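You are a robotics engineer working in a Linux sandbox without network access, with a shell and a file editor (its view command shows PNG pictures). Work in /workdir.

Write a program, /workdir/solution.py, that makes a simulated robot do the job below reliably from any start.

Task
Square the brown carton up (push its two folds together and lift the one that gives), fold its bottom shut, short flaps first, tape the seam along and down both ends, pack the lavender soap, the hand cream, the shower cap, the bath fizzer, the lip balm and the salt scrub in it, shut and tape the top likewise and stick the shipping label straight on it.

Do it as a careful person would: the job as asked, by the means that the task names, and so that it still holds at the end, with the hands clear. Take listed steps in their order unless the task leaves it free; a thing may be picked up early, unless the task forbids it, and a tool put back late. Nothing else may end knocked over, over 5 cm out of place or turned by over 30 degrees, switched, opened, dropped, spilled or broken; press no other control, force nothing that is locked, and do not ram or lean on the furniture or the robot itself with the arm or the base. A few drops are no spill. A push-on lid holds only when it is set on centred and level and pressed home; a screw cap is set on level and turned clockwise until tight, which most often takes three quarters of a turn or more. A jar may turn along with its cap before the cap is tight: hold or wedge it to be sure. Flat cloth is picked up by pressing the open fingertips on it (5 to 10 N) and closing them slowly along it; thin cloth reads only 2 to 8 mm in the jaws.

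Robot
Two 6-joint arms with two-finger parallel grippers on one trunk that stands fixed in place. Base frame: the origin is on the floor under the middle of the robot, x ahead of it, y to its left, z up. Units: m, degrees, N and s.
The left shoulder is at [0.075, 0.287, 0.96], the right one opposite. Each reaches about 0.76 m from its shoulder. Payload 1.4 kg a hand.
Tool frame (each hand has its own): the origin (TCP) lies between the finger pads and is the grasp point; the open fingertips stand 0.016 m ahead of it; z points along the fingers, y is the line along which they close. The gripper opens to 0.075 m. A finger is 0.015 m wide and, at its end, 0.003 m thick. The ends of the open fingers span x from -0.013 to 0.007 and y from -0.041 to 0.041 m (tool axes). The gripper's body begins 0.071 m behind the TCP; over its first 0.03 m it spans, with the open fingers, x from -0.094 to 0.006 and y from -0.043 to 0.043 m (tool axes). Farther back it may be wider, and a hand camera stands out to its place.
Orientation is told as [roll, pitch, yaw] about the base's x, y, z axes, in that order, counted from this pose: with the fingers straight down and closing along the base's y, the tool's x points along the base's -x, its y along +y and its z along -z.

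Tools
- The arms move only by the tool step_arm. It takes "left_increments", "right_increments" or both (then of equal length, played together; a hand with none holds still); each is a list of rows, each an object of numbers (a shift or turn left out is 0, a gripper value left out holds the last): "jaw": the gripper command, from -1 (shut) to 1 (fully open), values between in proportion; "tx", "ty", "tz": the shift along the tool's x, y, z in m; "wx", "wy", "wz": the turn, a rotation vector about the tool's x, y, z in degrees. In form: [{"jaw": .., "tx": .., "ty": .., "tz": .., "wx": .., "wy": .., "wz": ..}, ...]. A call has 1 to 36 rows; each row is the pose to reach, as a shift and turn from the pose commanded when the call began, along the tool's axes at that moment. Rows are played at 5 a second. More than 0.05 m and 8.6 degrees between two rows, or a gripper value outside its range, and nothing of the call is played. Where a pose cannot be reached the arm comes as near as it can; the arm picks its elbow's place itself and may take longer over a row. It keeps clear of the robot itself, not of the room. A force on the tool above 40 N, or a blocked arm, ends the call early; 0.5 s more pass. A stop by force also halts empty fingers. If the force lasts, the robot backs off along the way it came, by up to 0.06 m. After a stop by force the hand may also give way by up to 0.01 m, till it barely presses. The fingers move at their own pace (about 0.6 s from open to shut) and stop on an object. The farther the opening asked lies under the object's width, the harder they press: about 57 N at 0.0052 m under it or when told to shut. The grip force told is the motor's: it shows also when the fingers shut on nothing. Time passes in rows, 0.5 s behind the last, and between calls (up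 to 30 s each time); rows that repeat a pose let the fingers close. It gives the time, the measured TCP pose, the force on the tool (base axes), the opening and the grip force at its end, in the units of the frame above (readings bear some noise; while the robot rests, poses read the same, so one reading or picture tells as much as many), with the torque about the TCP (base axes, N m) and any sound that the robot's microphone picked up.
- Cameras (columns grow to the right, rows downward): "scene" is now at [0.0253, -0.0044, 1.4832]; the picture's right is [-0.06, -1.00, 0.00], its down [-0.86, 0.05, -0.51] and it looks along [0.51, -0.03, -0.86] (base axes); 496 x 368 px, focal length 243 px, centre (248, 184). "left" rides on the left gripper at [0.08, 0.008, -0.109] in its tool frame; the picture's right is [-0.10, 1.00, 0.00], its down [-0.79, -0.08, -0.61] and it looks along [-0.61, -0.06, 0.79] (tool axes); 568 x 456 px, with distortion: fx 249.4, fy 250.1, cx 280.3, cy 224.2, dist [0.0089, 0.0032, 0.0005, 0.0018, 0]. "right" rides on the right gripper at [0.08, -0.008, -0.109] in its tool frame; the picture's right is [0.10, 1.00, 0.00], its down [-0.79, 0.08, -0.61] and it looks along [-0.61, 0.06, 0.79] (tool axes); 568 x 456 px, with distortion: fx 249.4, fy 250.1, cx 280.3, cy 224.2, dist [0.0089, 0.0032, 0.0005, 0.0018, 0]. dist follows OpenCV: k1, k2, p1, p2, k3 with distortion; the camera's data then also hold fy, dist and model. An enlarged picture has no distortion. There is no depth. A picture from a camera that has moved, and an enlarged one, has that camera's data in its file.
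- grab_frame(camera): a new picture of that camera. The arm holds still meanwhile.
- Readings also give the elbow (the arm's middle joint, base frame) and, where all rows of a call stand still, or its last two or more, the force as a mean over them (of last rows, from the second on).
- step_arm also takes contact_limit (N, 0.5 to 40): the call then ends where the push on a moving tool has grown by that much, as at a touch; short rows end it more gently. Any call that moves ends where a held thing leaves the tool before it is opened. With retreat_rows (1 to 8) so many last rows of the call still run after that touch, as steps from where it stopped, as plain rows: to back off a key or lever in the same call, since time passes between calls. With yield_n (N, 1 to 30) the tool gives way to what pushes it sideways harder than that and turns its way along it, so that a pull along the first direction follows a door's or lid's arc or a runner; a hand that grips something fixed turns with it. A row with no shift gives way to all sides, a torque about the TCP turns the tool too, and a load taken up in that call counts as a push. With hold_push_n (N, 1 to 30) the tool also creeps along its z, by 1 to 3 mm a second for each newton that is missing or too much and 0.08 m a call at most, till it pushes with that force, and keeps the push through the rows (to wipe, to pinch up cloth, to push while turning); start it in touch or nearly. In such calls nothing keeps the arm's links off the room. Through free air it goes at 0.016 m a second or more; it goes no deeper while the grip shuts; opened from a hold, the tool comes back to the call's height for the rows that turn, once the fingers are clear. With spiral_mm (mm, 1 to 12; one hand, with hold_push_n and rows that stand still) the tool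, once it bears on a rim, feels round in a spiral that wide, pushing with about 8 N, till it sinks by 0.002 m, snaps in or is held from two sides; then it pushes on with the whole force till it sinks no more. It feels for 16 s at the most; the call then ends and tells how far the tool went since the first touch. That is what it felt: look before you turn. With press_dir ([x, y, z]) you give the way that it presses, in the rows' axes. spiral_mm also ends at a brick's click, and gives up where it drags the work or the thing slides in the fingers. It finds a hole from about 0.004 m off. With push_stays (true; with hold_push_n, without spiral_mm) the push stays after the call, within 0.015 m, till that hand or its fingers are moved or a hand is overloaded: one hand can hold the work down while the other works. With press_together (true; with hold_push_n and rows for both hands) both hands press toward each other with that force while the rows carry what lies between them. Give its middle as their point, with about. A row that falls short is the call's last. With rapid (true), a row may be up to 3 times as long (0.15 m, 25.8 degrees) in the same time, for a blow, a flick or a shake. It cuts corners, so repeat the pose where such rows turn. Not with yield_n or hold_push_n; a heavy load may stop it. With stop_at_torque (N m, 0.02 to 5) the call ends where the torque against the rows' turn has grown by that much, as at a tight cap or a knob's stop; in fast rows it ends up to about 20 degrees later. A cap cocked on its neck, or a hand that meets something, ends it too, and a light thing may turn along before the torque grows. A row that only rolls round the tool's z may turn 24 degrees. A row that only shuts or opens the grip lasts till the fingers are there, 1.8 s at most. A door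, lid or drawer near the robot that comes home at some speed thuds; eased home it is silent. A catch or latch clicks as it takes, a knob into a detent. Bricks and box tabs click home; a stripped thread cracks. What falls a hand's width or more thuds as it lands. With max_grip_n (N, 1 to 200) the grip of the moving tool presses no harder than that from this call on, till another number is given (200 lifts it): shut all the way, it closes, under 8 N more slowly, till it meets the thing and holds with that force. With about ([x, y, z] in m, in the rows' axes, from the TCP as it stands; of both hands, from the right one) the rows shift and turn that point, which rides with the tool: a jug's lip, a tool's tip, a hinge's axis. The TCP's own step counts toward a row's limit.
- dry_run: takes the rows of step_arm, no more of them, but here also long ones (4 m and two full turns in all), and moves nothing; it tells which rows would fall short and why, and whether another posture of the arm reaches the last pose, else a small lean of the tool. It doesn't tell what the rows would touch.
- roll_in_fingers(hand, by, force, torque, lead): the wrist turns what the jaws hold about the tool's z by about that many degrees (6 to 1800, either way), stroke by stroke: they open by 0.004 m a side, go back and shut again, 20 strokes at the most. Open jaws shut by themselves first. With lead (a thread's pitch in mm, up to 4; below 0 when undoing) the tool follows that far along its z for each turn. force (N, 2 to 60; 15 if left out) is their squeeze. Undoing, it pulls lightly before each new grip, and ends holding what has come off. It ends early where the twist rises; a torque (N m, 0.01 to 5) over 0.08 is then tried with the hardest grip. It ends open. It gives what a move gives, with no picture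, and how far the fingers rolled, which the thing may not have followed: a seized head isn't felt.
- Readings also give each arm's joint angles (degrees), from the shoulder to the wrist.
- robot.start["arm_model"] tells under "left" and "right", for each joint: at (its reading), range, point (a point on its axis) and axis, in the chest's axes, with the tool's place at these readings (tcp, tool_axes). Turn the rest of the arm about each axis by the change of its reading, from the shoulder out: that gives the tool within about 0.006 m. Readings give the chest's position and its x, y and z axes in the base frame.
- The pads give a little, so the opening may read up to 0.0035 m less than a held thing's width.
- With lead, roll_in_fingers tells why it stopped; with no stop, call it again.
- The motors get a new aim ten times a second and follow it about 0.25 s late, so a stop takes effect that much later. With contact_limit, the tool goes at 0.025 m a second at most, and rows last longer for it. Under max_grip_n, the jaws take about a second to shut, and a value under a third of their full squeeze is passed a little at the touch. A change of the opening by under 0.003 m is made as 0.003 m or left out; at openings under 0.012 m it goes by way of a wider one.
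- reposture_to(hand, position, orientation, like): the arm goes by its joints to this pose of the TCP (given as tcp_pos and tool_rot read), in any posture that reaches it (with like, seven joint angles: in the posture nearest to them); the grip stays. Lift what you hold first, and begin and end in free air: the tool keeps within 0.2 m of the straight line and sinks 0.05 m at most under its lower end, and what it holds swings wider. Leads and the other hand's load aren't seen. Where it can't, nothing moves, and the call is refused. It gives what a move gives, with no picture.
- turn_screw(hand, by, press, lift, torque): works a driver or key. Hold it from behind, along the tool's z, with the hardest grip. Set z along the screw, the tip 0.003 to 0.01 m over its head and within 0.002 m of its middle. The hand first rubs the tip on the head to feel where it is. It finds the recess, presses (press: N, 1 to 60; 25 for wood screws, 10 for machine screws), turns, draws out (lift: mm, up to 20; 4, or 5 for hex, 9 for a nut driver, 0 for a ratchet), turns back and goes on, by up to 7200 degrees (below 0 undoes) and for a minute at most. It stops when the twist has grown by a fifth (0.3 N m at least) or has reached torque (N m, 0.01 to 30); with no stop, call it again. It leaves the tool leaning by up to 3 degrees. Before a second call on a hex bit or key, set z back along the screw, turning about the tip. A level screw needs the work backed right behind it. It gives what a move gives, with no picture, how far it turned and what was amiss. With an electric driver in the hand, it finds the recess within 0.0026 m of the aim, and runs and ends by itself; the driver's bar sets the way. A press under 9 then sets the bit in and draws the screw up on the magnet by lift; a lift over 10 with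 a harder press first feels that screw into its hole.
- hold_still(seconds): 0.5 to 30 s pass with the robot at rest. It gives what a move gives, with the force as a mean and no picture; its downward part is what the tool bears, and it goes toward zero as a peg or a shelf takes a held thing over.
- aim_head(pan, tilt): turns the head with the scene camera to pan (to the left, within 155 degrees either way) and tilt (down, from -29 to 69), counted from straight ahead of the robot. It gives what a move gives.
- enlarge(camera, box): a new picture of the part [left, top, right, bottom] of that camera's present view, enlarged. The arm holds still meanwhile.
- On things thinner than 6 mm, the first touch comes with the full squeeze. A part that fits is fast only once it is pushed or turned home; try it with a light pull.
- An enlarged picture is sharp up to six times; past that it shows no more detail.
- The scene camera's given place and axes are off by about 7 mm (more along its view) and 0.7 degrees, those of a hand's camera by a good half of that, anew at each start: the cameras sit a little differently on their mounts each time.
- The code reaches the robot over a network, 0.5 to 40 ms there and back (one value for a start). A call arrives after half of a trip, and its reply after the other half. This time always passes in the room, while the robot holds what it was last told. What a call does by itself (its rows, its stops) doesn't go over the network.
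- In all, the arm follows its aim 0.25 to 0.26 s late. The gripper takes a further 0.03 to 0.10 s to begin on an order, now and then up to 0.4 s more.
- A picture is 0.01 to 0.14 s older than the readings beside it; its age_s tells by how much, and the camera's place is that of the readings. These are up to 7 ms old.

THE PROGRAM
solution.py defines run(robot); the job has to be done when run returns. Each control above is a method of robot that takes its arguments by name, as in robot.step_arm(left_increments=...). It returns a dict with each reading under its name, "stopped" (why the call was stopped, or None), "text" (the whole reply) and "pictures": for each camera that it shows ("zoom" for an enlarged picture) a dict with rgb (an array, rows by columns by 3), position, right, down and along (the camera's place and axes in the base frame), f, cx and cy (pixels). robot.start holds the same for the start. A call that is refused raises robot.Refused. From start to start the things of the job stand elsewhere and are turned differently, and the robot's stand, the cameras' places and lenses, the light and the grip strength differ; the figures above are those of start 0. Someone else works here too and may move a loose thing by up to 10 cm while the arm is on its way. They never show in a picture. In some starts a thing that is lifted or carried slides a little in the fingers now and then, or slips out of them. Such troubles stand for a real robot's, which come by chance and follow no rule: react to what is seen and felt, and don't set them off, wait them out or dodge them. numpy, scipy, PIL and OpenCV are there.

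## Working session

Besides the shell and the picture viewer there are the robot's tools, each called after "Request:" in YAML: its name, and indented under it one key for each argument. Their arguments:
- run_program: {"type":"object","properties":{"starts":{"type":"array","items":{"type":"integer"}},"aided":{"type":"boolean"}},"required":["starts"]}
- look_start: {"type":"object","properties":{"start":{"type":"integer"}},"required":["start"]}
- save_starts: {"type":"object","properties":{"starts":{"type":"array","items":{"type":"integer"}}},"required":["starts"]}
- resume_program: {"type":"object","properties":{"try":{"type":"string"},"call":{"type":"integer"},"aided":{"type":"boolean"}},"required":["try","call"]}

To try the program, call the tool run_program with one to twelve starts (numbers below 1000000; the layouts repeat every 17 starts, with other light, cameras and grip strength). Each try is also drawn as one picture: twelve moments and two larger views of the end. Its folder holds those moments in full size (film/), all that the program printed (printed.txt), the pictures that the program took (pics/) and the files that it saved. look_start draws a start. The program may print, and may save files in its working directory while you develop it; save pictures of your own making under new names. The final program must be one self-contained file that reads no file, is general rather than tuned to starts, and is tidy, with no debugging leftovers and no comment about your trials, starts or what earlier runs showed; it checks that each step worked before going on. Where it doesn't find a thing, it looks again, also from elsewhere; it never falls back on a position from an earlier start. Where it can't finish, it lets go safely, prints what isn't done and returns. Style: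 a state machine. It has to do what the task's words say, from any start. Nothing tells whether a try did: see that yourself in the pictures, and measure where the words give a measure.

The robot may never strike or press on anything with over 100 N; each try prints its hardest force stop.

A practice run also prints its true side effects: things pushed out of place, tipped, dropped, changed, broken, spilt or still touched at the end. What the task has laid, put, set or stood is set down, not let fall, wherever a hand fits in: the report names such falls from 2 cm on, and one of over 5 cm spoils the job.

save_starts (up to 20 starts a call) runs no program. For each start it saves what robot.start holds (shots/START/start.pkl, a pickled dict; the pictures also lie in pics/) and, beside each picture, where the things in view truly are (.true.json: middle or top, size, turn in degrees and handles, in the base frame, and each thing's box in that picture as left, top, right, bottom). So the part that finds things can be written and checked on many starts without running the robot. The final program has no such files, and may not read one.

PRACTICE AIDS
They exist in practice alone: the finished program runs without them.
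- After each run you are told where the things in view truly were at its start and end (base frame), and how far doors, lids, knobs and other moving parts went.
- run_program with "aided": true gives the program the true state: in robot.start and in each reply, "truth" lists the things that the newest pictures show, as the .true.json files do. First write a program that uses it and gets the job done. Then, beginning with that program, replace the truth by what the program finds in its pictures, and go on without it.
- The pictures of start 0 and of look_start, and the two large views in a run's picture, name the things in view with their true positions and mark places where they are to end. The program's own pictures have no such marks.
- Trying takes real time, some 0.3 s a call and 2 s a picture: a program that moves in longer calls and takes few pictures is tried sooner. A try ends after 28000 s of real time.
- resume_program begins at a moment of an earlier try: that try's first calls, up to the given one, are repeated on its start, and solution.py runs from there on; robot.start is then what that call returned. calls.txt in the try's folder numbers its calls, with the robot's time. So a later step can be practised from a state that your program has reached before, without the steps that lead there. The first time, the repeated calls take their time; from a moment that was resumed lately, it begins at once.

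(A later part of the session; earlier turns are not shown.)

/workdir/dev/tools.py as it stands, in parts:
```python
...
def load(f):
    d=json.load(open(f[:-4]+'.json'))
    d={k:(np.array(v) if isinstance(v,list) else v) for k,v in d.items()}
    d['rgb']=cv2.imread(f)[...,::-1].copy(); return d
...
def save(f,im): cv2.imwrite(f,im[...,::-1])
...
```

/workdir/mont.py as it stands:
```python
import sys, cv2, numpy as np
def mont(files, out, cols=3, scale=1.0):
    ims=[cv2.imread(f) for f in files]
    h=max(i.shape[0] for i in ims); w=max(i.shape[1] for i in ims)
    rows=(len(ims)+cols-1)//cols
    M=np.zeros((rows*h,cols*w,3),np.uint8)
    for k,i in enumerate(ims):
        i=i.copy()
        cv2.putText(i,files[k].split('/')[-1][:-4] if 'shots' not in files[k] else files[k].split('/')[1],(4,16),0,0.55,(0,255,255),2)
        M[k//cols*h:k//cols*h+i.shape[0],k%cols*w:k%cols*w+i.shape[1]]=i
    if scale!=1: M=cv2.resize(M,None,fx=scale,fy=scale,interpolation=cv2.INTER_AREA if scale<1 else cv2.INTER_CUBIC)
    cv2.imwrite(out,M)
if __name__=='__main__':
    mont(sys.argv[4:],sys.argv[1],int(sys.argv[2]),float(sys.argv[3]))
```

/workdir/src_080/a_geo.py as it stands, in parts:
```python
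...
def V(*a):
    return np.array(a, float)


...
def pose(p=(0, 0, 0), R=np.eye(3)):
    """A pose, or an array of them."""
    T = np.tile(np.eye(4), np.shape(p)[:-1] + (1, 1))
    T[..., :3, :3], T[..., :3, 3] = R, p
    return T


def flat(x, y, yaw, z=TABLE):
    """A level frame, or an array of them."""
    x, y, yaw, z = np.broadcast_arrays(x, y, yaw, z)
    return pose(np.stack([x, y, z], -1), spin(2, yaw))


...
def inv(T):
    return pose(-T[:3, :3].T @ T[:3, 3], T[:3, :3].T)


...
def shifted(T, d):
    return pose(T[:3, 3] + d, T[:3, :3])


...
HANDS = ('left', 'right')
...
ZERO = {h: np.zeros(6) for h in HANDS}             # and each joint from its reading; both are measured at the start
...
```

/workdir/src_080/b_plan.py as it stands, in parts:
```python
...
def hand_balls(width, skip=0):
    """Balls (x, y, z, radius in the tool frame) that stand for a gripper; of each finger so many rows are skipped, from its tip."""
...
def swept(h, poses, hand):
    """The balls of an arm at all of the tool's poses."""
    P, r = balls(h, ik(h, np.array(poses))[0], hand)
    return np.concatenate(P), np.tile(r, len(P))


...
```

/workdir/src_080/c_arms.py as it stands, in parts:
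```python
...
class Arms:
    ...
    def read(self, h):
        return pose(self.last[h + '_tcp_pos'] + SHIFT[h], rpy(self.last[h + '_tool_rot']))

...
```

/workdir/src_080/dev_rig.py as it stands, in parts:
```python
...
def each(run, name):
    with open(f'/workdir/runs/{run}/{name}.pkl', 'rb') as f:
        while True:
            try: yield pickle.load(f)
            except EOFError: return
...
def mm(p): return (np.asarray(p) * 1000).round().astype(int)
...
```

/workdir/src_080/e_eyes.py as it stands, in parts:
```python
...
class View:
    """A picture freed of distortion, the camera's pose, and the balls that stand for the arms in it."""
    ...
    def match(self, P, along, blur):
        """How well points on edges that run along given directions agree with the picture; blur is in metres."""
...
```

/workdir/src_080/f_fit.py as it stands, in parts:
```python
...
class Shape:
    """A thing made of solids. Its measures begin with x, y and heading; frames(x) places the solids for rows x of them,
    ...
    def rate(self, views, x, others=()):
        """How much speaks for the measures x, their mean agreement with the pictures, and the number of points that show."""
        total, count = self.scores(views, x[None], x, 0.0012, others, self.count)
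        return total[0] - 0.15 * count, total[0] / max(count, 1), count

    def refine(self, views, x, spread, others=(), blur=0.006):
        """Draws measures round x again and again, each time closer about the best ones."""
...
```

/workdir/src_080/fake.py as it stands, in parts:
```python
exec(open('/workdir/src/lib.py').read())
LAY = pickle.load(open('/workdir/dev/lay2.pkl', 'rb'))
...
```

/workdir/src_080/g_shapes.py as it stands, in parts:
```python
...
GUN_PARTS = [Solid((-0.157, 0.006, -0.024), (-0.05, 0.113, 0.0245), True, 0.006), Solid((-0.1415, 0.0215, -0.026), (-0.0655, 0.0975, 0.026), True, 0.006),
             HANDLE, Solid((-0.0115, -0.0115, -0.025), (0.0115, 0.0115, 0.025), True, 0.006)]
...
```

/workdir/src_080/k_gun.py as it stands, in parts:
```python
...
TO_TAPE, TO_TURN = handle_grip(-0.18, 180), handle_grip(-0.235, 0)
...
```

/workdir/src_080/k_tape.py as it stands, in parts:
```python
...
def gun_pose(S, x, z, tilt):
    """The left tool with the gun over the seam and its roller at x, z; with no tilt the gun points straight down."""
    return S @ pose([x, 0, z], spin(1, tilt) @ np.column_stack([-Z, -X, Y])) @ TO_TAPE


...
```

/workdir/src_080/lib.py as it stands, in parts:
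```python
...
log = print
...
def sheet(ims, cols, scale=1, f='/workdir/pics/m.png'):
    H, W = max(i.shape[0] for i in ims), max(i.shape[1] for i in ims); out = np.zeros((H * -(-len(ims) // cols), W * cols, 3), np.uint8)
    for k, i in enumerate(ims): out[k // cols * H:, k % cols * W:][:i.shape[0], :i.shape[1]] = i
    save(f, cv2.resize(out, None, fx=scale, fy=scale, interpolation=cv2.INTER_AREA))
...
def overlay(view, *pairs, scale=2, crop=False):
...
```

```bash
cd /workdir; cat /tmp/vis.out; tail -n +14 runs/082_start33/log.txt | cut -c1-170; ls runs/082_start33/pics | grep -v json | tail -22 | tr '\n' ' '
```

```text
079_start3 214stand*:~++~ 229near_flap:~~++ 238near_flap:-~++ 258near_flap:++++ 270near_flap:-~++ 300near_flap*:++++ 302far_flap:+++~ 311far_flap:+++~ 335far_flap*:++++ 338right_flap:---- 362right_flap*:++++ 364left_flap:++++ 381left_flap*:++++ 383tape:~~~+ 461tape:++++ 467tip_over:++++ 468tip_over:++++ 479tip_over:-+++ 480tip_over:++++ 483tip_over:++++ 484tip_over:++++ 523set_upright*:++++ 530pack:++++ 532pack:---- 556pack:++++ 558pack:--~- 585pack:++++ 587pack:--~- 611pack:++++ 613pack:---- 641pack:++++ 654pack:++++ 656pack:---- 681pack:++++ 683pack:---- 703pack*:++++ 705near_flap:~~++ 714near_flap:+~++ 740near_flap*:++++ 742far_flap:+++~ 769far_flap*:++++ 772right_flap:---- 799right_flap*:++++ 801left_flap:~+++ 818left_flap*:++++ 820tape:---~ 905tape:++++ 906tape:++++ 923peel:++++ 924peel:++++ 936peel:++++ 937peel:++++ 949peel:++++ 950peel:++++
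079_start12 189stand*:++++ 208near_flap:~-++ 217near_flap:-~++ 241near_flap*:++++ 243far_flap:++++ 252far_flap:+++~ 279far_flap*:++++ 282right_flap:---- 309right_flap*:++++ 311left_flap:~+++ 330left_flap*:++++ 332tape:--~~ 417tape:++++ 423tip_over:++++ 434tip_over:++++ 435tip_over:++++ 438tip_over:++++ 439tip_over:++++ 445tip_over:++++ 446tip_over:++++ 458tip_over:++++ 459tip_over:++++ 499set_upright*:++++ 506pack:++++ 508pack:---- 533pack:++++ 535pack:--~- 565pack:++++ 580pack:++++ 582pack:-~+- 607pack:++++ 609pack:---- 632pack:++++ 634pack:---- 659pack:++++ 661pack:---- 684pack*:++++ 686near_flap:~~++ 695near_flap:~~++ 719near_flap*:++++ 721far_flap:++++ 741far_flap:++++ 746far_flap:++++ 768far_flap:++++ 773far_flap:++++ 795far_flap:++++
081_start21 172stand*:++++ 189near_flap:-~++ 198near_flap:-~++ 223near_flap*:++++ 225far_flap:++++ 234far_flap:+++~ 258far_flap*:++++ 261right_flap:---- 284right_flap*:++++ 286left_flap:~+++ 303left_flap*:++++ 305tape:---- 392tape:++++ 398tip_over:++++ 399tip_over:++++ 410tip_over:~+++ 411tip_over:++++ 414tip_over:++++ 415tip_over:++++ 456set_upright*:++++ 463pack:++++ 465pack:-~-- 491pack:++++ 493pack:---- 517pack:++++ 532pack:++++ 534pack:-+~~ 558pack:++++ 560pack:-+-- 582pack:++++ 584pack:-+-- 612pack:++++ 614pack:---- 633pack*:++++ 635near_flap:~+++ 644near_flap:~-++ 671near_flap*:++++ 673far_flap:++++ 703far_flap*:++++ 706right_flap:---- 730right_flap*:++++ 732left_flap:~+++ 752left_flap*:++++ 754tape:---- 839tape:++++ 840tape:++++ 859label:---- 873rub:++++ 874rub:++++ 877rub:++++ 878rub:++++ 901rub:++++
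081_start30 160stand*:++++ 176near_flap:~~++ 185near_flap:-~++ 212near_flap*:++++ 214far_flap:+++~ 241far_flap*:++++ 244right_flap:---- 271right_flap*:++++ 273left_flap:~+++ 290left_flap*:++++ 292tape:---- 382tape:++++ 388tip_over:++++ 399tip_over:++++ 400tip_over:++++ 403tip_over:++++ 404tip_over:++++ 443set_upright*:++++ 450pack:++++ 452pack:--~- 476pack:++++ 478pack:--~- 505pack:++++ 507pack:-~~- 532pack:++++ 534pack:---- 558pack:++++ 560pack:---- 584pack:++++ 586pack:---- 605pack*:++++ 607near_flap:~~++ 616near_flap:~~++ 640near_flap*:++++ 642far_flap:+++~ 669far_flap*:++++ 672right_flap:---- 699right_flap*:++++ 701left_flap:~+++ 718left_flap*:++++ 720tape:---+ 805tape:++++ 806tape:++++ 824label:---- 838rub:++++ 839rub:++++ 842rub:+++~ 865rub:++++ 866rub:++++
081_start31 159stand*:++++ 171ready_gun:++++ 196near_flap:~~++ 205near_flap:--++ 232near_flap*:++++ 234far_flap:+++~ 243far_flap:+++~ 267far_flap*:++++ 270right_flap:---- 293right_flap*:++++ 295left_flap:~~++ 313left_flap*:++++ 315tape:--~- 398tape:++++ 404tip_over:++++ 415tip_over:++++ 416tip_over:++++ 419tip_over:++++ 420tip_over:++++ 459set_upright*:++++ 466pack:++++ 468pack:-+-- 497pack:++++ 498pack:++++ 499pack:++++ 500pack:-+++ 503pack:++++ 504pack:++++ 507pack:++++ 508pack:++++ 511pack:++++ 512pack:++++ 513pack:++++ 514pack:++++ 531pack:++++ 533pack:-~~- 563pack:++++ 579pack:++++ 581pack:-+~- 604pack:++++ 606pack:-+-- 627pack:++++ 629pack:-+-- 657pack:++++ 658pack:++++ 659pack:+~~+ 660pack:-+++ 663pack:++++ 664pack:++++ 667pack:++++ 668pack:++++ 671pack:++++ 672pack:++++ 673pack:++++ 674pack:++++ 675pack:~+++ 676pack:++++ 688pack:++++ 698pack:++++ 709pack:++++ 719pack:++++
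[396] ('hover', (np.float64(-0.1435), 0.1345, 0)) l [-144    0  135] e[0 0 1] 0d F[1 0 0] w22 | r [ 52   2 185] e[-2  2 -1] 1d F[  0   0 -18] w66
## hover ''
      [397] snap 425 -2 35 89 90 90 90 90
[400] [-0.126  0.134  0.   ] l [-124    0  135] e[1 0 0] 1d F[4 2 0] w22 | r [ 52   2 185] e[-2  1 -1] 1d F[  0  -1 -19] w66
[401] [-0.126  0.134  0.   ] l [-126   -1  136] e[-1 -1  1] 1d F[ 6 -2  2] w22 | r [ 52   2 185] e[-2  1 -1] 1d F[  0   0 -18] w66
[402] [-0.126  0.134  0.   ] l [-127   -1  136] e[-1 -1  1] 1d F[ 8  2 -1] w22 | r [ 52   2 185] e[-2  1 -1] 1d F[  1   0 -20] w66
## landed ''
      [403] snap 426 -3 35 89 90 90 nan 90
   call 406 | heard: rip
[406] [-0.126  0.143  0.   ] l [-127   -3  146] e[ 0 -3  4] 1d F[5 0 3] w22 | r [ 52   2 185] e[-2  1 -1] 1d F[  1   0 -19] w66
[407] [-0.126  0.151  0.   ] l [-127   -2  153] e[ 0 -2  2] 1d F[6 1 3] w22 | r [ 52   2 185] e[-2  1 -1] 1d F[  0  -1 -18] w66
## rolled 'heard: rip'
      [408] snap 426 -3 35 89 90 90 nan 90
[411] [-0.126  0.17   0.   ] l [-126   -1  172] e[ 1 -1  2] 1d F[4 0 2] w22 | r [ 52   2 185] e[-2  1 -1] 1d F[  0   0 -19] w66
[413] ('hover', (-0.092, 0.1915, 0)) l [-94  -1 194] e[ 0 -1  2] 0d F[1 3 0] w22 | r [ 52   2 185] e[-2  1 -1] 1d F[  0   0 -19] w66
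## over 'heard: rip'
      [414] snap 426 -3 35 89 90 90 90 90
[417] [-0.09  0.19  0.  ] l [-95  -2 192] e[-4 -2  1] 1d F[ 0 -2 -3] w22 | r [ 52   2 185] e[-2  1 -1] 1d F[  0   0 -19] w66
[418] [-0.09  0.19  0.  ] l [-95  -2 193] e[-3 -2  3] 1d F[ 1 -1 -7] w22 | r [ 52   2 185] e[-2  1 -1] 1d F[  1  -1 -19] w66
[419] [-0.09  0.19  0.  ] l [-94  -2 193] e[-3 -2  3] 1d F[ 1  0 -6] w22 | r [ 52   2 185] e[-2  1 -1] 1d F[  0   0 -20] w66
[420] [-0.09  0.19  0.  ] l [-95  -2 193] e[-4 -2  0] 1d F[ 1  0 -9] w22 | r [ 52   2 185] e[-2  1 -1] 1d F[  1   0 -18] w66
[421] [-0.09  0.19  0.  ] l [-96  -3 194] e[-4 -3  0] 1d F[  0   1 -10] w22 | r [ 52   2 185] e[-2  1 -1] 1d F[  0   0 -20] w66
[422] [-0.09  0.19  0.  ] l [-97  -4 194] e[-6 -4  0] 2d F[ 0 -1 -9] w22 | r [ 52   2 185] e[-2  1 -1] 1d F[  0  -1 -20] w66
[423] [-0.076  0.192  0.   ] l [-86  -2 193] e[-8 -2 -1] 2d F[ 2  0 -8] w22 | r [ 52   2 185] e[-2  1 -1] 1d F[ -1   0 -20] w66
## top 'heard: '
      [424] snap 428 -5 35 89 90 90 90 90
406_zoom.png 408_zoom.png 414_zoom.png 423_zoom.png 429_left.png 433_left.png 438_left.png 442_zoom.png 443_left.png 444_right.png 448_zoom.png 449_left.png 450_right.png 453_zoom.png 454_left.png 455_right.png 460_zoom.png 461_left.png 462_right.png 470_zoom.png 471_left.png 472_right.png 
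```

```bash
cd /workdir/runs/082_start33/pics; python3 /workdir/mont.py /workdir/pics/m.png 3 0.85 448_zoom.png 453_zoom.png 460_zoom.png 470_zoom.png 461_left.png 471_left.png
```

```text
(no output)
```

View /workdir/pics/m.png

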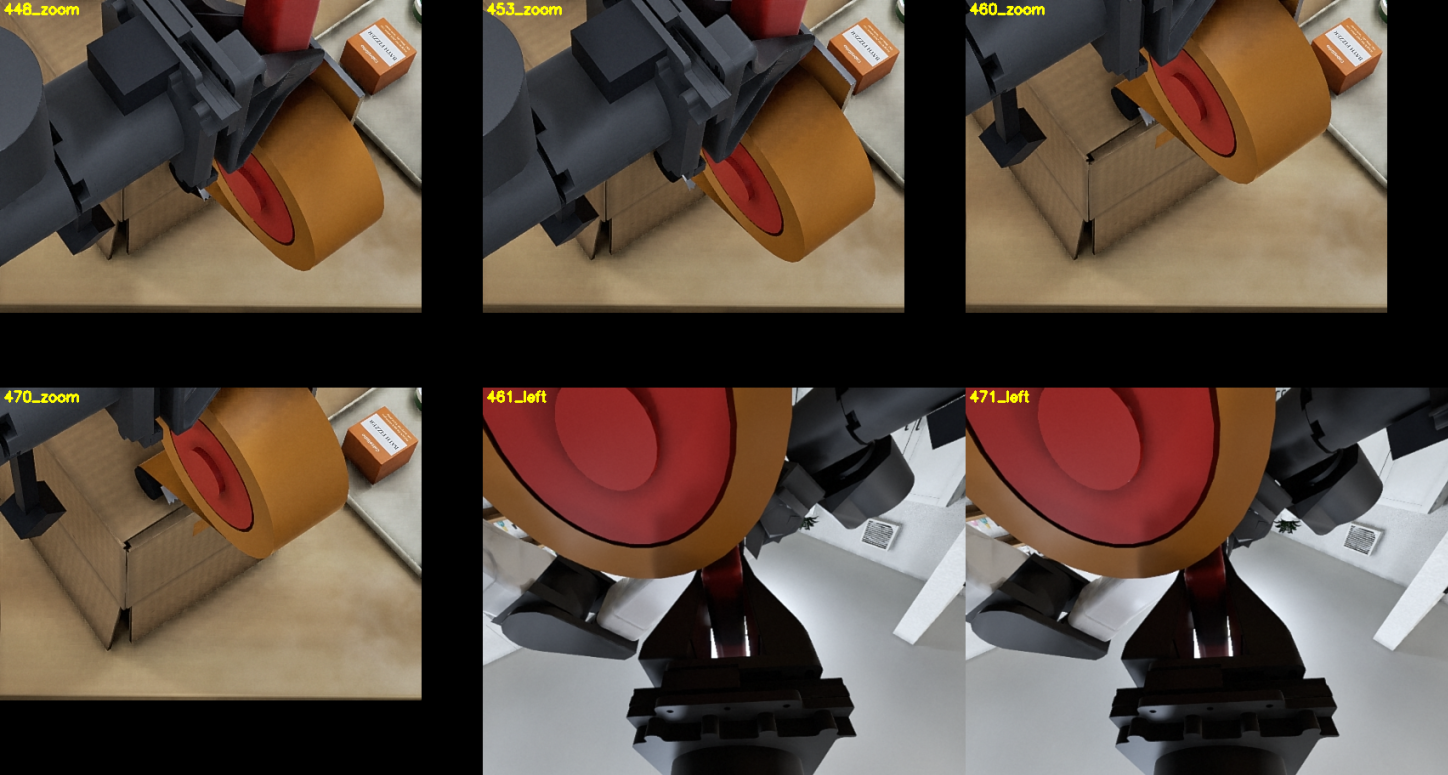

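```bash
cd /workdir/runs/082_start33; ls film; python3 - <<'E'
from PIL import Image
a=[Image.open(f'pics/{n}_zoom.png').crop((110,70,330,235)).resize((660,495),Image.LANCZOS) for n in (460,470)]
o=Image.new('RGB',(1320,495)); o.paste(a[0],(0,0)); o.paste(a[1],(660,0)); o.save('/workdir/pics/m.png')
E
```

```text
00_0s.png
01_24s.png
02_52s.png
03_86s.png
04_109s.png
05_136s.png
06_169s.png
07_213s.png
08_268s.png
09_353s.png
10_441s.png
11_526s.png
```

View /workdir/pics/m.png

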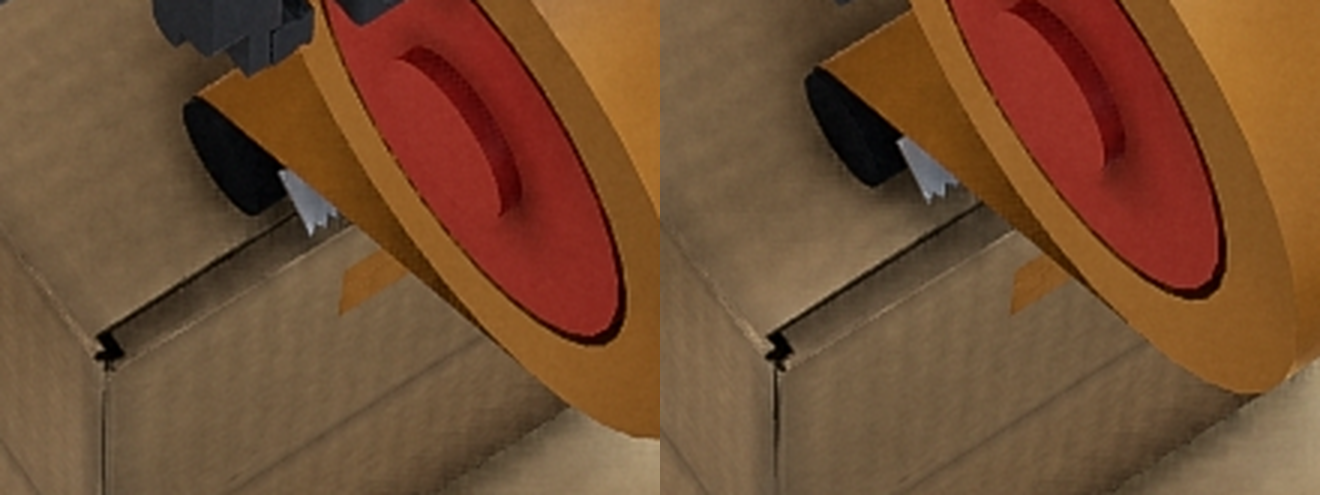

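```bash
cd /workdir; sed -n '1,21p;60,243p' src/e_eyes.py; cat dev/pics.py
```

```text
# ------------------------------------------------------------------- sight

class View:
    """A picture freed of distortion, the camera's pose, and the balls that stand for the arms in it."""

    def __init__(self, picture, T, arms):
        self.T, self.eye, self.arms = T, T[:3, 3], arms
        self.f, self.c = V(picture['f'], picture.get('fy', picture['f'])), V(picture['cx'], picture['cy']) - 0.5
        self.rgb, self.nearest, self.tints = np.ascontiguousarray(picture['rgb'], np.uint8), None, {}
        if 'dist' in picture:
            K = np.array([[self.f[0], 0, self.c[0]], [0, self.f[1], self.c[1]], [0, 0, 1]])
            maps = cv2.initUndistortRectifyMap(K, V(*picture['dist']), None, K, self.rgb.shape[1::-1], cv2.CV_32FC1)
            self.rgb = cv2.remap(self.rgb, *maps, cv2.INTER_CUBIC, borderMode=cv2.BORDER_REPLICATE)

    def pixel(self, P):
        d = (P - self.eye) @ self.T[:3, :3]
        return d[..., :2] / np.maximum(d[..., 2:], 0.01) * self.f + self.c

    def ray(self, uv):
        return np.c_[(uv - self.c) / self.f, np.ones(len(uv))] @ self.T[:3, :3].T

            self.tints[key] = cv2.GaussianBlur(tint, (0, 0), key[1])
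        u, v = np.moveaxis(np.clip(self.pixel(P) + 0.5, 0, V(*self.rgb.shape[1::-1]) - 1).astype(int), -1, 0)
        return self.tints[key][v, u]

    def colour(self, P):
        u, v = np.clip(self.pixel(P) + 0.5, 0, V(*self.rgb.shape[1::-1]) - 1).astype(int).T
        return cv2.blur(self.rgb, (5, 5))[v, u] + 1.0

    def features(self):
        keys, signs = cv2.SIFT_create(1500, contrastThreshold=0.02).detectAndCompute(cv2.cvtColor(self.rgb, cv2.COLOR_RGB2GRAY), None)
        uv = np.array([k.pt for k in keys]) - 0.25
        ok = self.shows(self.eye + 3 * self.ray(uv), 0.012)
        return (uv[ok] - self.c) / self.f, np.sqrt(signs[ok] / signs[ok].sum(1, keepdims=True))


def given_pose(picture):
    R = np.column_stack([picture['right'], picture['down'], picture['along']])
    return pose(picture['position'], Rotation.from_matrix(R).as_matrix())


def nudge(v):
    return pose(v[:3], Rotation.from_rotvec(v[3:]).as_matrix())


def differ(A, B):
    """Shifts and turns from the poses B to the poses A."""
    return np.c_[A[:, :3, 3] - B[:, :3, 3], rotvec(A[:, :3, :3] @ B[:, :3, :3].transpose(0, 2, 1))].ravel()


def find_tracks(found, P, slack):
    """Spots that show in three pictures or more: for each sighting its picture, its spot and its direction.

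    The camera poses P may be off by the slack (radians)."""
    rays = [np.c_[xy, np.ones(len(xy))] @ T[:3, :3].T for (xy, _), T in zip(found, P)]
    rays = [(u / np.linalg.norm(u, axis=1, keepdims=True)).astype(np.float32) for u in rays]
    first, pairs = np.cumsum([0] + [len(u) for u in rays]), []
    for i, j in zip(*np.triu_indices(len(P), 1)):
        base = (P[j, :3, 3] - P[i, :3, 3]).astype(np.float32)
        if base.any():
            across = np.cross(base, rays[i])
            off = np.abs(across / np.linalg.norm(across, axis=1, keepdims=True) @ rays[j].T)
            possible = (off < slack) & (rays[j] @ base < (rays[i] @ base)[:, None] + slack * np.linalg.norm(base))
        else:
            possible = rays[i] @ rays[j].T > np.cos(0.004)
        alike = found[i][1] @ found[j][1].T * possible
        a, b = np.arange(len(alike)), alike.argmax(1)
        best, mutual = alike[a, b], alike.argmax(0)[b] == a
        alike[a, b] = 0
        ok = np.flatnonzero(mutual & (1 - best < 0.55 * (1 - np.maximum(alike.max(1), 0.84))))
        if slack > 0.05:
            agree = cv2.findEssentialMat(found[i][0][ok], found[j][0][b[ok]], np.eye(3), cv2.RANSAC, 0.99, 0.004, 300)[1] if len(ok) >= 12 else None
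            ok = ok[agree[:, 0] > 0] if agree is not None and agree.sum() >= 12 else ok[:0]
        if len(ok) >= 4:
            pairs.append(np.c_[first[i] + ok, first[j] + b[ok]])
    if len(pairs) < len(P):
        raise Trouble('the pictures have too little in common')
    pairs = np.concatenate(pairs)
    spot = connected_components(sparse.coo_matrix((np.ones(len(pairs)), pairs.T), (first[-1],) * 2), directed=False)[1]
    picture = np.repeat(np.arange(len(P)), np.diff(first))
    count, distinct = np.bincount(spot), np.bincount(np.unique(np.c_[spot, picture], axis=0)[:, 0])
    ok = ((count >= 3) & (count <= distinct * 1.2))[spot]
    return picture[ok], np.unique(spot[ok], return_inverse=True)[1], np.concatenate([xy for xy, _ in found])[ok]


def triangulate(P, spot, xy):
    ray = np.einsum('nij,nj->ni', P[:, :3, :3], np.c_[xy, np.ones(len(xy))])
    ray /= np.linalg.norm(ray, axis=1, keepdims=True)
    across = 1.0001 * np.eye(3) - ray[:, :, None] * ray[:, None]
    A, b = np.zeros((spot.max() + 1, 3, 3)), np.zeros((spot.max() + 1, 3, 1))
    np.add.at(A, spot, across)
    np.add.at(b, spot, across @ P[:, :3, 3:] + 1e-4 * ray[..., None])
    return np.linalg.solve(A, b)[..., 0]


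def adjust(model, x, spread, tolerances, camera, spot, xy):
    """Bundle adjustment: the errors x, of the given spread, for which the camera poses model(x) explain the sightings."""
    P, play = model(x), V(*[0.0008] * 3, *[0.0025] * 3)
    J = np.array([differ(model(x + 1e-4 * e), P) / 1e-4 for e in np.eye(len(x))]).T

    def spread_out(D, index):
        return sparse.bsr_matrix((D, index, np.arange(len(D) + 1))).tocsr()

    for k, tolerance in enumerate(tolerances):
        if k in (0, 3, 6, 9):
            points = triangulate(P[camera], spot, xy)
        R, d = P[camera, :3, :3], points[spot] - P[camera, :3, 3]
        q = np.einsum('nji,nj->ni', R, d)
        depth = np.maximum(q[:, 2:], 0.03)
        miss = np.linalg.norm(q[:, :2] / depth - xy, axis=1) * 250
        w = 400 / tolerance * (q[:, 2] > 0.03) / np.hypot(1, miss / tolerance)
        D = np.concatenate([np.tile(np.eye(2), (len(q), 1, 1)), -(q[:, :2] / depth)[..., None]], 2) * (w / depth[:, 0])[:, None, None]
        D, r = D @ R.transpose(0, 2, 1), ((q[:, :2] / depth - xy) * w[:, None]).ravel()
        A, B = spread_out(np.concatenate([-D, np.cross(D, d[:, None])], 2), camera), spread_out(D, spot)
        A.resize(len(r), 6 * len(P))
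        H = np.eye(3) * (30 / (np.linalg.norm(points - V(0.4, 0, 0.9), axis=1) + 0.3) ** 2)[:, None, None]
        np.add.at(H, spot, D.transpose(0, 2, 1) @ D)
        loose = differ(P, model(x)).reshape(-1, 6)
        tie = np.diag((play ** -2 / (1 + ((loose / play) ** 2).sum(1, keepdims=True) / 25)).ravel())
        H, W, e = spread_out(np.linalg.inv(H), np.arange(len(H))), A.T @ B, tie @ loose.ravel()
        normal = np.block([[(A.T @ A - W @ H @ W.T).toarray() + tie, -tie @ J], [-J.T @ tie, J.T @ tie @ J + np.diag(spread ** -2)]])
        step = -np.linalg.solve(normal, np.r_[A.T @ r - W @ (H @ (B.T @ r)) + e, x / spread ** 2 - J.T @ e])
        moves, x = step[:-len(x)], x + step[-len(x):]
        points -= (H @ (B.T @ r + W.T @ moves)).reshape(-1, 3)
        P = np.array([pose(T[:3, 3] + v[:3], nudge(v)[:3, :3] @ T[:3, :3]) for T, v in zip(P, moves.reshape(-1, 6))])
    log('   adjust', len(xy), 'median', np.median(miss).round(2), np.bincount(camera[miss < 1]), 'rest', (differ(P, model(x)).reshape(-1, 6).std(0) * 1000).round(1), mm(np.abs(loose[:, 3:]).max(1)))  # dev
    if np.mean(miss < 1) < 0.5:
        raise Trouble('the pictures do not agree with one another')
    return x


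# Postures, far apart, from which a hand's camera sees the table, and the order in which each arm takes them.
TOUR = V((50, -4, 80, 74, 117, 102), (28, 46, 53, 64, 99, 102), (24, -7, 165, -48, 94, 96), (53, -35, 111, 41, 132, -48),
         (10, 7, 155, -52, 82, -89), (-52, 15, 82, 41, 27, -86), (-8, 20, 94, 69, 30, -70), (54, 40, 79, 59, 160, -97),
         (44, 8, 61, 73, 76, 19), (-8, 3, 143, 12, 22, 97), (-91, -1, 128, 76, 22, 89), (-44, 15, 133, 71, 26, 21))
ORDER = {'left': range(12), 'right': (9, 11, 10, 1, 2, 0, 8, 5, 4, 3, 7, 6)}
ON_TABLE = [block(pose(), (0.1, -1, 0.6), (1.2, 1, 0.83)), block(pose(), (0.64, -1, 0.6), (1.2, 1, 1.05))]


class Eyes:
    """The three cameras. The head keeps still, so that what is found out about its pose stays true."""

    def __init__(self, g):
        self.g, self.mount = g, {}
        g.call('aim_head', pan=0, tilt=55)
        picture = g.call('grab_frame', camera='scene')['pictures']['scene']
        self.whole = View(picture, given_pose(picture), self.arms())

    def arms(self, bare=None):
        return tuple(np.concatenate(parts) for parts in zip(*[self.g.body(h, h != bare) for h in HANDS]))

    def head(self, point, radius):
        """An enlarged picture of what lies within the radius of a point."""
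        whole, size = self.whole, V(*self.whole.rgb.shape[1::-1])
        half = size / 2 * np.clip(2 * radius * whole.f[0] / ((point - whole.eye) @ whole.T[:3, 2]) / size[1], 0.2, 1)
        middle = np.clip(whole.pixel(point), half, size - half)
        picture = self.g.call('enlarge', camera='scene', box=[int(v) for v in (*(middle - half), *(middle + half))])['pictures']['zoom']
        return View(picture, whole.T, self.arms())

    def hand(self, h):
        picture = self.g.call('grab_frame', camera=h)['pictures'][h]
        mount = self.mount.setdefault(h, inv(self.g.read(h)) @ given_pose(picture))
        return View(picture, self.g.tcp(h) @ mount, self.arms(h))

    def calibrate(self):
        """Finds how far the joints' readings and the cameras' given poses are off, from pictures of the room."""
        g, shots = self.g, []
        for h in HANDS:
            g.travel(h, PARK[h], ON_TABLE)
        views = [self.head(V(0.5, 0, TABLE), 1)] + [self.head(V(x, y, TABLE), 0.24) for x, y in ((0.42, 0.4), (0.45, -0.3), (0.72, 0))]
        for k in range(len(TOUR)):
            g.swing({h: [ik(h, g.aim[h])[0], TOUR[ORDER[h][k]]] for h in HANDS}, rest=1)
            views += [self.hand(h) for h in HANDS]
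            shots += [(h, g.joints(h)) for h in HANDS]
        g.swing({h: [ik(h, g.aim[h])[0], ik(h, PARK[h])[0]] for h in HANDS})
        pickle.dump(([v.__dict__ for v in views], shots, self.mount), open('cal.pkl', 'wb'))  # dev
        self.solve(views, shots)

    def solve(self, views, shots):
        """The readings of a tool's place hold where it points down in the middle of its reach; that anchors the result."""
        usual = {h: ik(h, pose([0.4, 0.25 * s, 0.85], DOWN))[0] for h, s in SIDE.items()}

        def arm(h, errors):
            zero = np.degrees(errors[:6])
            shift = (fk(h, usual[h]) - fk(h, usual[h] + zero + FLEX * weight(h, usual[h])))[:3, 3] + 0.002 * Z + errors[12:]
            return shift, zero, self.mount[h] @ nudge(errors[6:12])

        def model(x):
            arms = {h: arm(h, errors) for h, errors in zip(HANDS, x[6:].reshape(2, -1))}
            return np.array([self.whole.T @ nudge(x[:6])] + [shifted(fk(h, q + arms[h][1]), arms[h][0]) @ arms[h][2] for h, q in shots])

        spread = V(*[0.012] * 3, *[0.015] * 3, *([0.015, 0.01, 0.01, 0.05, 0.04, 0.06] + [0.005] * 3 + [0.008] * 3 + [0.001] * 3) * 2)
        found, x = [view.features() for view in views], 0 * spread
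        camera = np.maximum(np.arange(len(views)) - (len(views) - len(shots) - 1), 0)
        for slack, tolerances in ((0.2, np.geomspace(20, 1, 12)), (0.016, np.geomspace(2, 0.6, 12))):
            picture, spot, xy = find_tracks(found, model(x)[camera], slack)
            x = adjust(model, x, spread, tolerances, camera[picture], spot, xy)
        self.whole.T = model(x)[0]
        self.whole.eye = self.whole.T[:3, 3]
        for h, errors in zip(HANDS, x[6:].reshape(2, -1)):
            shift, zero, self.mount[h] = arm(h, errors)
            self.g.correct(h, shift, zero)
        log('   calib head', mm(x[:3]), np.degrees(x[3:6]).round(2), *[f'{h} {mm(SHIFT[h])} {ZERO[h].round(2)} {mm(x[12 + 15 * k:15 + 15 * k])} {mm(x[18 + 15 * k:21 + 15 * k])}' for k, h in enumerate(HANDS)])  # dev


import sys,glob,re
def pics_of(run):
    calls=[l.split() for l in open(f'/workdir/runs/{run}/calls.txt') if l[0].isdigit()]
    ns=[int(c[0]) for c in calls if c[3] in('enlarge','grab_frame')]
    return ns
if __name__=='__main__':
    run=sys.argv[1]
    calls=[l.split() for l in open(f'/workdir/runs/{run}/calls.txt') if l[0].isdigit()]
    z=[int(c[0]) for c in calls if c[3]=='enlarge']
    fs=sorted(glob.glob(f'/workdir/runs/{run}/pics/*zoom.png'),key=lambda f:int(f.split('/')[-1].split('_')[0]))
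    m=dict(zip(z[::-1],fs[::-1]))
    print(' '.join(m[int(a)] for a in sys.argv[2:]))
```

```bash
cd /workdir; grep -h "calib head" runs/07[569]*/log.txt runs/08*/log.txt -H | cut -c6-230; grep -h "adjust" runs/081_start33/log.txt | cut -c1-300; grep -n "def load" -A8 dev/tools.py
```

```text
075_start10/log.txt:   calib head [  1 -12   8] [-1.82 -0.43 -0.03] left [ 8 -2  7] [ 0.72  0.8  -0.12  1.46  2.25  1.62] [ 3  5 -6] [0 1 0] right [ 3  1 10] [-0.28  0.57  0.42 -0.53 -0.74 -2.67] [-4  1  0] [ 0 -1  0]
075_start11/log.txt:   calib head [  6 -11  14] [-1.    0.76  0.06] left [10 -2  2] [-0.15  0.36 -0.62  2.68 -0.24 -1.54] [1 1 0] [0 1 0] right [9 1 5] [-0.14 -0.14  0.53  1.1  -0.25 -0.34] [-2 -4 -3] [ 0 -1  1]
075_start5/log.txt:   calib head [ -3 -10  14] [-0.94 -0.68  0.33] left [-4  1  7] [ 0.08  0.31 -0.23 -1.24  0.05  0.05] [0 0 1] [0 0 0] right [-4 -1  6] [-0.19  0.08 -0.01 -1.32 -0.59 -0.14] [-2  0  7] [0 0 0]
075_start6/log.txt:   calib head [  7 -18   5] [-1.01  0.05 -0.3 ] left [15  2  2] [-0.61  0.55 -0.52  3.73 -1.53  3.56] [0 5 4] [0 1 0] right [ 7 -5  5] [-0.99  0.21  0.15  0.88 -3.63  0.75] [-1  0  2] [ 0 -1  0]
076_start0/log.txt:   calib head [  7 -11  13] [-1.11  0.71  0.06] left [-2  1  8] [ 0.08  0.06  0.44 -1.49  0.    0.17] [ 1  2 -4] [0 0 0] right [ 7 -6  5] [-0.56  0.35 -0.02  1.17 -2.17  5.63] [ 0 -3 -1] [0 0 0]
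076_start15/log.txt:   calib head [ -1 -17   8] [-1.6  -0.3  -0.25] left [ 7 -4  7] [ 0.45  0.45  0.06  1.01  1.64 -1.63] [4 1 8] [0 0 0] right [0 0 8] [ 0.03  0.42  0.28 -0.97  0.15  0.17] [-5  2  9] [0 0 0]
076_start2/log.txt:   calib head [ -5 -14  21] [-1.28  0.27  0.43] left [ 7 -1  6] [-0.19  0.78 -0.47  1.63 -0.84 -2.24] [ 0  0 -4] [0 0 0] right [-4 -4  9] [ 0.58  0.29  0.27 -1.82  1.07  3.27] [-2  1 -2] [0 0 0]
076_start6/log.txt:   calib head [  6 -17   4] [-0.91  0.15 -0.26] left [15  3  2] [-0.53  0.46 -0.49  3.75 -1.51  3.69] [0 5 4] [0 1 0] right [ 7 -5  5] [-1.08  0.21  0.14  0.92 -3.67  0.71] [-1  0  1] [ 0 -1  0]
079_start12/log.txt:   calib head [-4 -3  6] [-1.33  0.37 -0.04] left [-3 -4  4] [ 0.47 -0.1  -0.11 -0.68  1.96 -1.06] [-2  3  3] [0 0 0] right [-4 -3  5] [ 0.22 -0.22  0.14 -1.52  0.03  1.85] [ 0  3 -3] [0 0 0]
079_start3/log.txt:   calib head [  2 -11   1] [-0.49 -0.26  0.58] left [-2 -1  8] [ 0.32  0.29  0.18 -1.08  1.56  1.96] [ 3 -2  2] [0 0 0] right [11 -1  4] [-0.24  0.17  0.16  2.05 -0.87  0.82] [2 1 8] [0 0 0]
079_start4/log.txt:   calib head [-5 -8  4] [ 0.33 -0.05  0.16] left [-13   4   5] [-0.62  0.08 -0.55 -2.85 -2.39 -1.48] [-1  0  4] [0 1 1] right [23  6 -4] [ 0.16 -0.07 -0.46  5.93  1.19 -1.84] [ 0 -4  1] [ 0 -1 -1]
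079_start7/log.txt:   calib head [-1 -7  5] [-1.71 -0.36 -0.23] left [-10   4   8] [-0.43  0.13  0.19 -3.08 -1.45  1.44] [ 2 -1  4] [0 0 0] right [-2  4  9] [ 0.36  0.16  0.44 -1.4   2.08 -0.1 ] [ 3 -3 -2] [0 0 0]
081_start21/log.txt:   calib head [-1  2 -1] [-1.07 -0.13  0.03] left [-12   3   5] [-0.75  0.02 -0.31 -2.98 -2.43 -1.48] [ 1 -3  9] [0 1 0] right [23  6 -3] [ 0.26 -0.07 -0.56  6.05  1.18 -1.67] [ 4 -4  2] [0 0 0]
081_start30/log.txt:   calib head [ -6 -11 -16] [-0.55 -0.25  1.15] left [ 6 -2  3] [-0.37  0.12 -0.26  1.33 -0.68  0.11] [ 3 -2 -3] [ 0 -1  0] right [-6 -1  6] [ 0.11 -0.11  0.09 -1.8   0.8   3.38] [ 1  2 -3] [0 1 0]
081_start31/log.txt:   calib head [ -1 -15  16] [-1.06  0.09  0.29] left [12 -2  6] [-0.06  0.35  0.43  1.85 -0.66 -2.15] [-1 -3  9] [0 0 0] right [3 1 7] [-0.7   0.37  0.15 -0.15 -1.51 -1.09] [ 3 -5 -8] [0 0 0]
081_start33/log.txt:   calib head [  2 -11 -14] [-0.92 -0.76 -0.04] left [23  1  1] [ 0.23  0.03 -0.09  5.22  0.33  3.55] [-2  1 -3] [0 1 1] right [4 3 6] [ 0.24  0.1   0.5  -0.01  0.96 -2.47] [ 1 -1 -2] [ 0 -1 -1]
   adjust 4254 median 0.43 [206 187 133  54 175 192 155 168  90 103 194  88 200 118 153  75  42 133 132 100 174 125  92 136 135] rest [0.4 0.6 0.5 2.8 2.6 2.2] [0 2 5 3 3 4 4 3 0 2 4 4 4 3 4 3 2 4 1 2 4 5 3 2 5]
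   adjust 4810 median 0.49 [212 186 130  49 161 171 143 175  94 101 181 118 202 106 136  77  66 126 126 102 174 119  93 152 126] rest [0.6 0.7 0.9 3.4 3.  2.4] [0 3 6 3 4 4 4 4 1 1 5 6 4 3 5 3 3 6 1 2 5 7 5 2 7]
3:def load(f):
4-    d=json.load(open(f[:-4]+'.json'))
5-    d={k:(np.array(v) if isinstance(v,list) else v) for k,v in d.items()}
6-    d['rgb']=cv2.imread(f)[...,::-1].copy(); return d
7-def ortho(pic,T,xr,yr,res=0.0005,grid=0.01):
8-    xs=np.arange(*xr,res); ys=np.arange(yr[1],yr[0],-res)
9-    G=np.stack([*np.meshgrid(xs,ys),np.zeros((len(ys),len(xs)))],-1)
10-    uv=proj(pic,at(T,G)).astype(np.float32)-0.5
11-    im=cv2.remap(pic['rgb'],uv[...,0],uv[...,1],cv2.INTER_CUBIC)
```

```bash
cd /workdir; cat > /tmp/gunfit.py <<'E'
exec(open('/workdir/src/lib.py').read())
import re, subprocess
def pic(run, n):
    return load(subprocess.check_output(['python3', '/workdir/dev/pics.py', run, str(n)], text=True).strip())
def gunfit(run, n, d, p, tilt=0):
    v = View(pic(run, n), d['whole']['T'], (np.zeros((0, 3)), np.zeros(0)))
    S = flat(*d['x']['carton'][:3]); G = gun_pose(S, p[0], p[2], tilt) @ inv(TO_TAPE); G = shifted(G, S[:3, 1] * p[1])
    for h in HANDS: ZERO[h][:] = d['ZERO'][h]
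    v.arms = swept('left', [G @ TO_TAPE], hand_balls(0.022))
    def frames(x):
        R = S[:3, :3] @ Rotation.from_rotvec(np.radians(x[:, 3:])).as_matrix() @ S[:3, :3].T
        return np.repeat(pose(G[:3, 3] + x[:, :3] @ S[:3, :3].T, R @ G[:3, :3])[:, None], len(GUN_PARTS), 1)
    sh = Shape(GUN_PARTS, 0.2, frames=frames); best = []
    for k in range(6):
        x = np.random.default_rng(k).normal(size=6) * V(.002, .003, .002, 3, 3, 3)
        for b in (0.005, 0.002): x = sh.refine([v], x, V(.004, .004, .003, 3, 3, 3), (), b)
        best.append((sh.rate([v], x)[1], x))
    best.sort(key=lambda b: -b[0])
    return best, overlay(v, (sh, best[0][1]), scale=1.5)
ims = []
for run in sys.argv[1:]:
    ds = {d['n']: d for d in each(run if run != '082_start33' else '081_start33', 'states')}; d = ds.get(363) if run == '082_start33' else None; last = None
    for l in open(f'/workdir/runs/{run}/log.txt'):
        if l.startswith('=='): d = ds[int(l.split()[3])] if l.startswith('== tape') else None; last = None
        m = re.match(r"\[\d+\] \[(.*?)\] l \[ *(-?\d+) +(-?\d+) +(-?\d+)\]", l)
        if m and d: last = V(*map(int, m.groups()[1:])) / 1000, float(m[1].split()[2])
        m = re.match(r" +\[(\d+)\] snap (.*)", l)
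        if m and d and last is not None and last[1] == 0:
            best, im = gunfit(run, int(m[1]), d, last[0]); ims.append(im)
            print(run, m[1], mm(last[0]), 'yaw err %.0f' % (d['x']['carton'][2] - float(m[2].split()[2])), *[f'| {r:.2f} {mm(x[:3])} {x[3:].round(1)}' for r, x in best[:2]], flush=True); last = None
sheet(ims[:6], 3, 0.6)
E
python3 /tmp/gunfit.py 082_start33 081_start30 081_start21 079_start7
```

```text
082_start33 403 [-127   -1  136] yaw err -1 | 0.89 [ 3  1 -1] [-0.9  0.1 -0.6] | 0.86 [4 1 0] [-1.3 -0.6 -0.3]
082_start33 408 [-127   -2  153] yaw err -1 | 0.88 [ 3  3 -2] [-1.1 -0.2  0.4] | 0.86 [ 5 -1 -6] [-1.7 -1.2 -0.1]
082_start33 414 [-126   -1  172] yaw err -1 | 0.85 [16 -2  5] [-0.9 10.7 -0.4] | 0.84 [ 8 -3  0] [-1.1 15.3 -0.3]
082_start33 424 [-86  -2 193] yaw err -1 | 0.86 [7 4 2] [-1.3 -0.5 -0.3] | 0.84 [ 1  3 -4] [-1.4  3.4  0.1]
081_start30 328 [-126    0  134] yaw err -1 | 0.72 [ 5 -3 -1] [-0.8 -1.4  0. ] | 0.71 [ 5 -5 -5] [-1.  -0.9 -0.6]
081_start30 341 [-86  -4 197] yaw err -1 | 0.74 [  1   0 -10] [ 0.1  2.2 -0.8] | 0.74 [ 1  0 -8] [-0.1  2.  -0.8]
081_start30 758 [-128   -2   62] yaw err -1 | 0.78 [ 2 -4 -8] [-1.2  0.3 -0.5] | 0.77 [ 3 -1 -2] [-1.2 -0.4  0.2]
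081_start30 767 [-86  -4 122] yaw err -1 | 0.78 [ 1  2 -2] [-0.8  1.1 -0.9] | 0.77 [1 2 1] [-1.2  0.6 -1.2]
081_start21 340 [-125   -2  137] yaw err -2 | 0.79 [ 4 -2 -3] [-1.2 -0.4 -0.2] | 0.77 [ 3 -2 -1] [-1.3 -0.3 -0.7]
081_start21 350 [-82  -4 195] yaw err -2 | 0.81 [0 3 1] [-0.5  0.6 -0.5] | 0.80 [-1  1 -3] [-0.5  1.1 -1.1]
081_start21 790 [-129   -3   64] yaw err -0 | 0.79 [ 3  0 -6] [-0.9 -0.3  0.6] | 0.79 [ 3  0 -5] [-1.  -0.4  0.6]
081_start21 800 [-89  -2 122] yaw err -0 | 0.77 [ 0  3 -4] [-0.5  1.6 -0.8] | 0.77 [ 0  2 -4] [-0.8  1.5 -1.3]
079_start7 354 [-128   -1  136] yaw err -1 | 0.77 [ 3 -6 -7] [-1.3 -0.1  0.3] | 0.76 [ 4 -7 -3] [-1.9 -0.7 -0.1]
079_start7 367 [-87  -2 199] yaw err -1 | 0.71 [-1 -2 -5] [-1.3  1.3 -1.2] | 0.71 [0 0 0] [-1.3  0.6 -0.4]
079_start7 822 [-126   -1   62] yaw err 0 | 0.77 [ 2 -3 -6] [-0.7  0.1  0.8] | 0.77 [ 3 -2 -2] [-0.9 -0.4  0.9]
079_start7 832 [-83  -1 122] yaw err 0 | 0.73 [0 1 1] [-0.7  0.5  0.2] | 0.72 [1 1 0] [-0.7  0.5  0.1]
```

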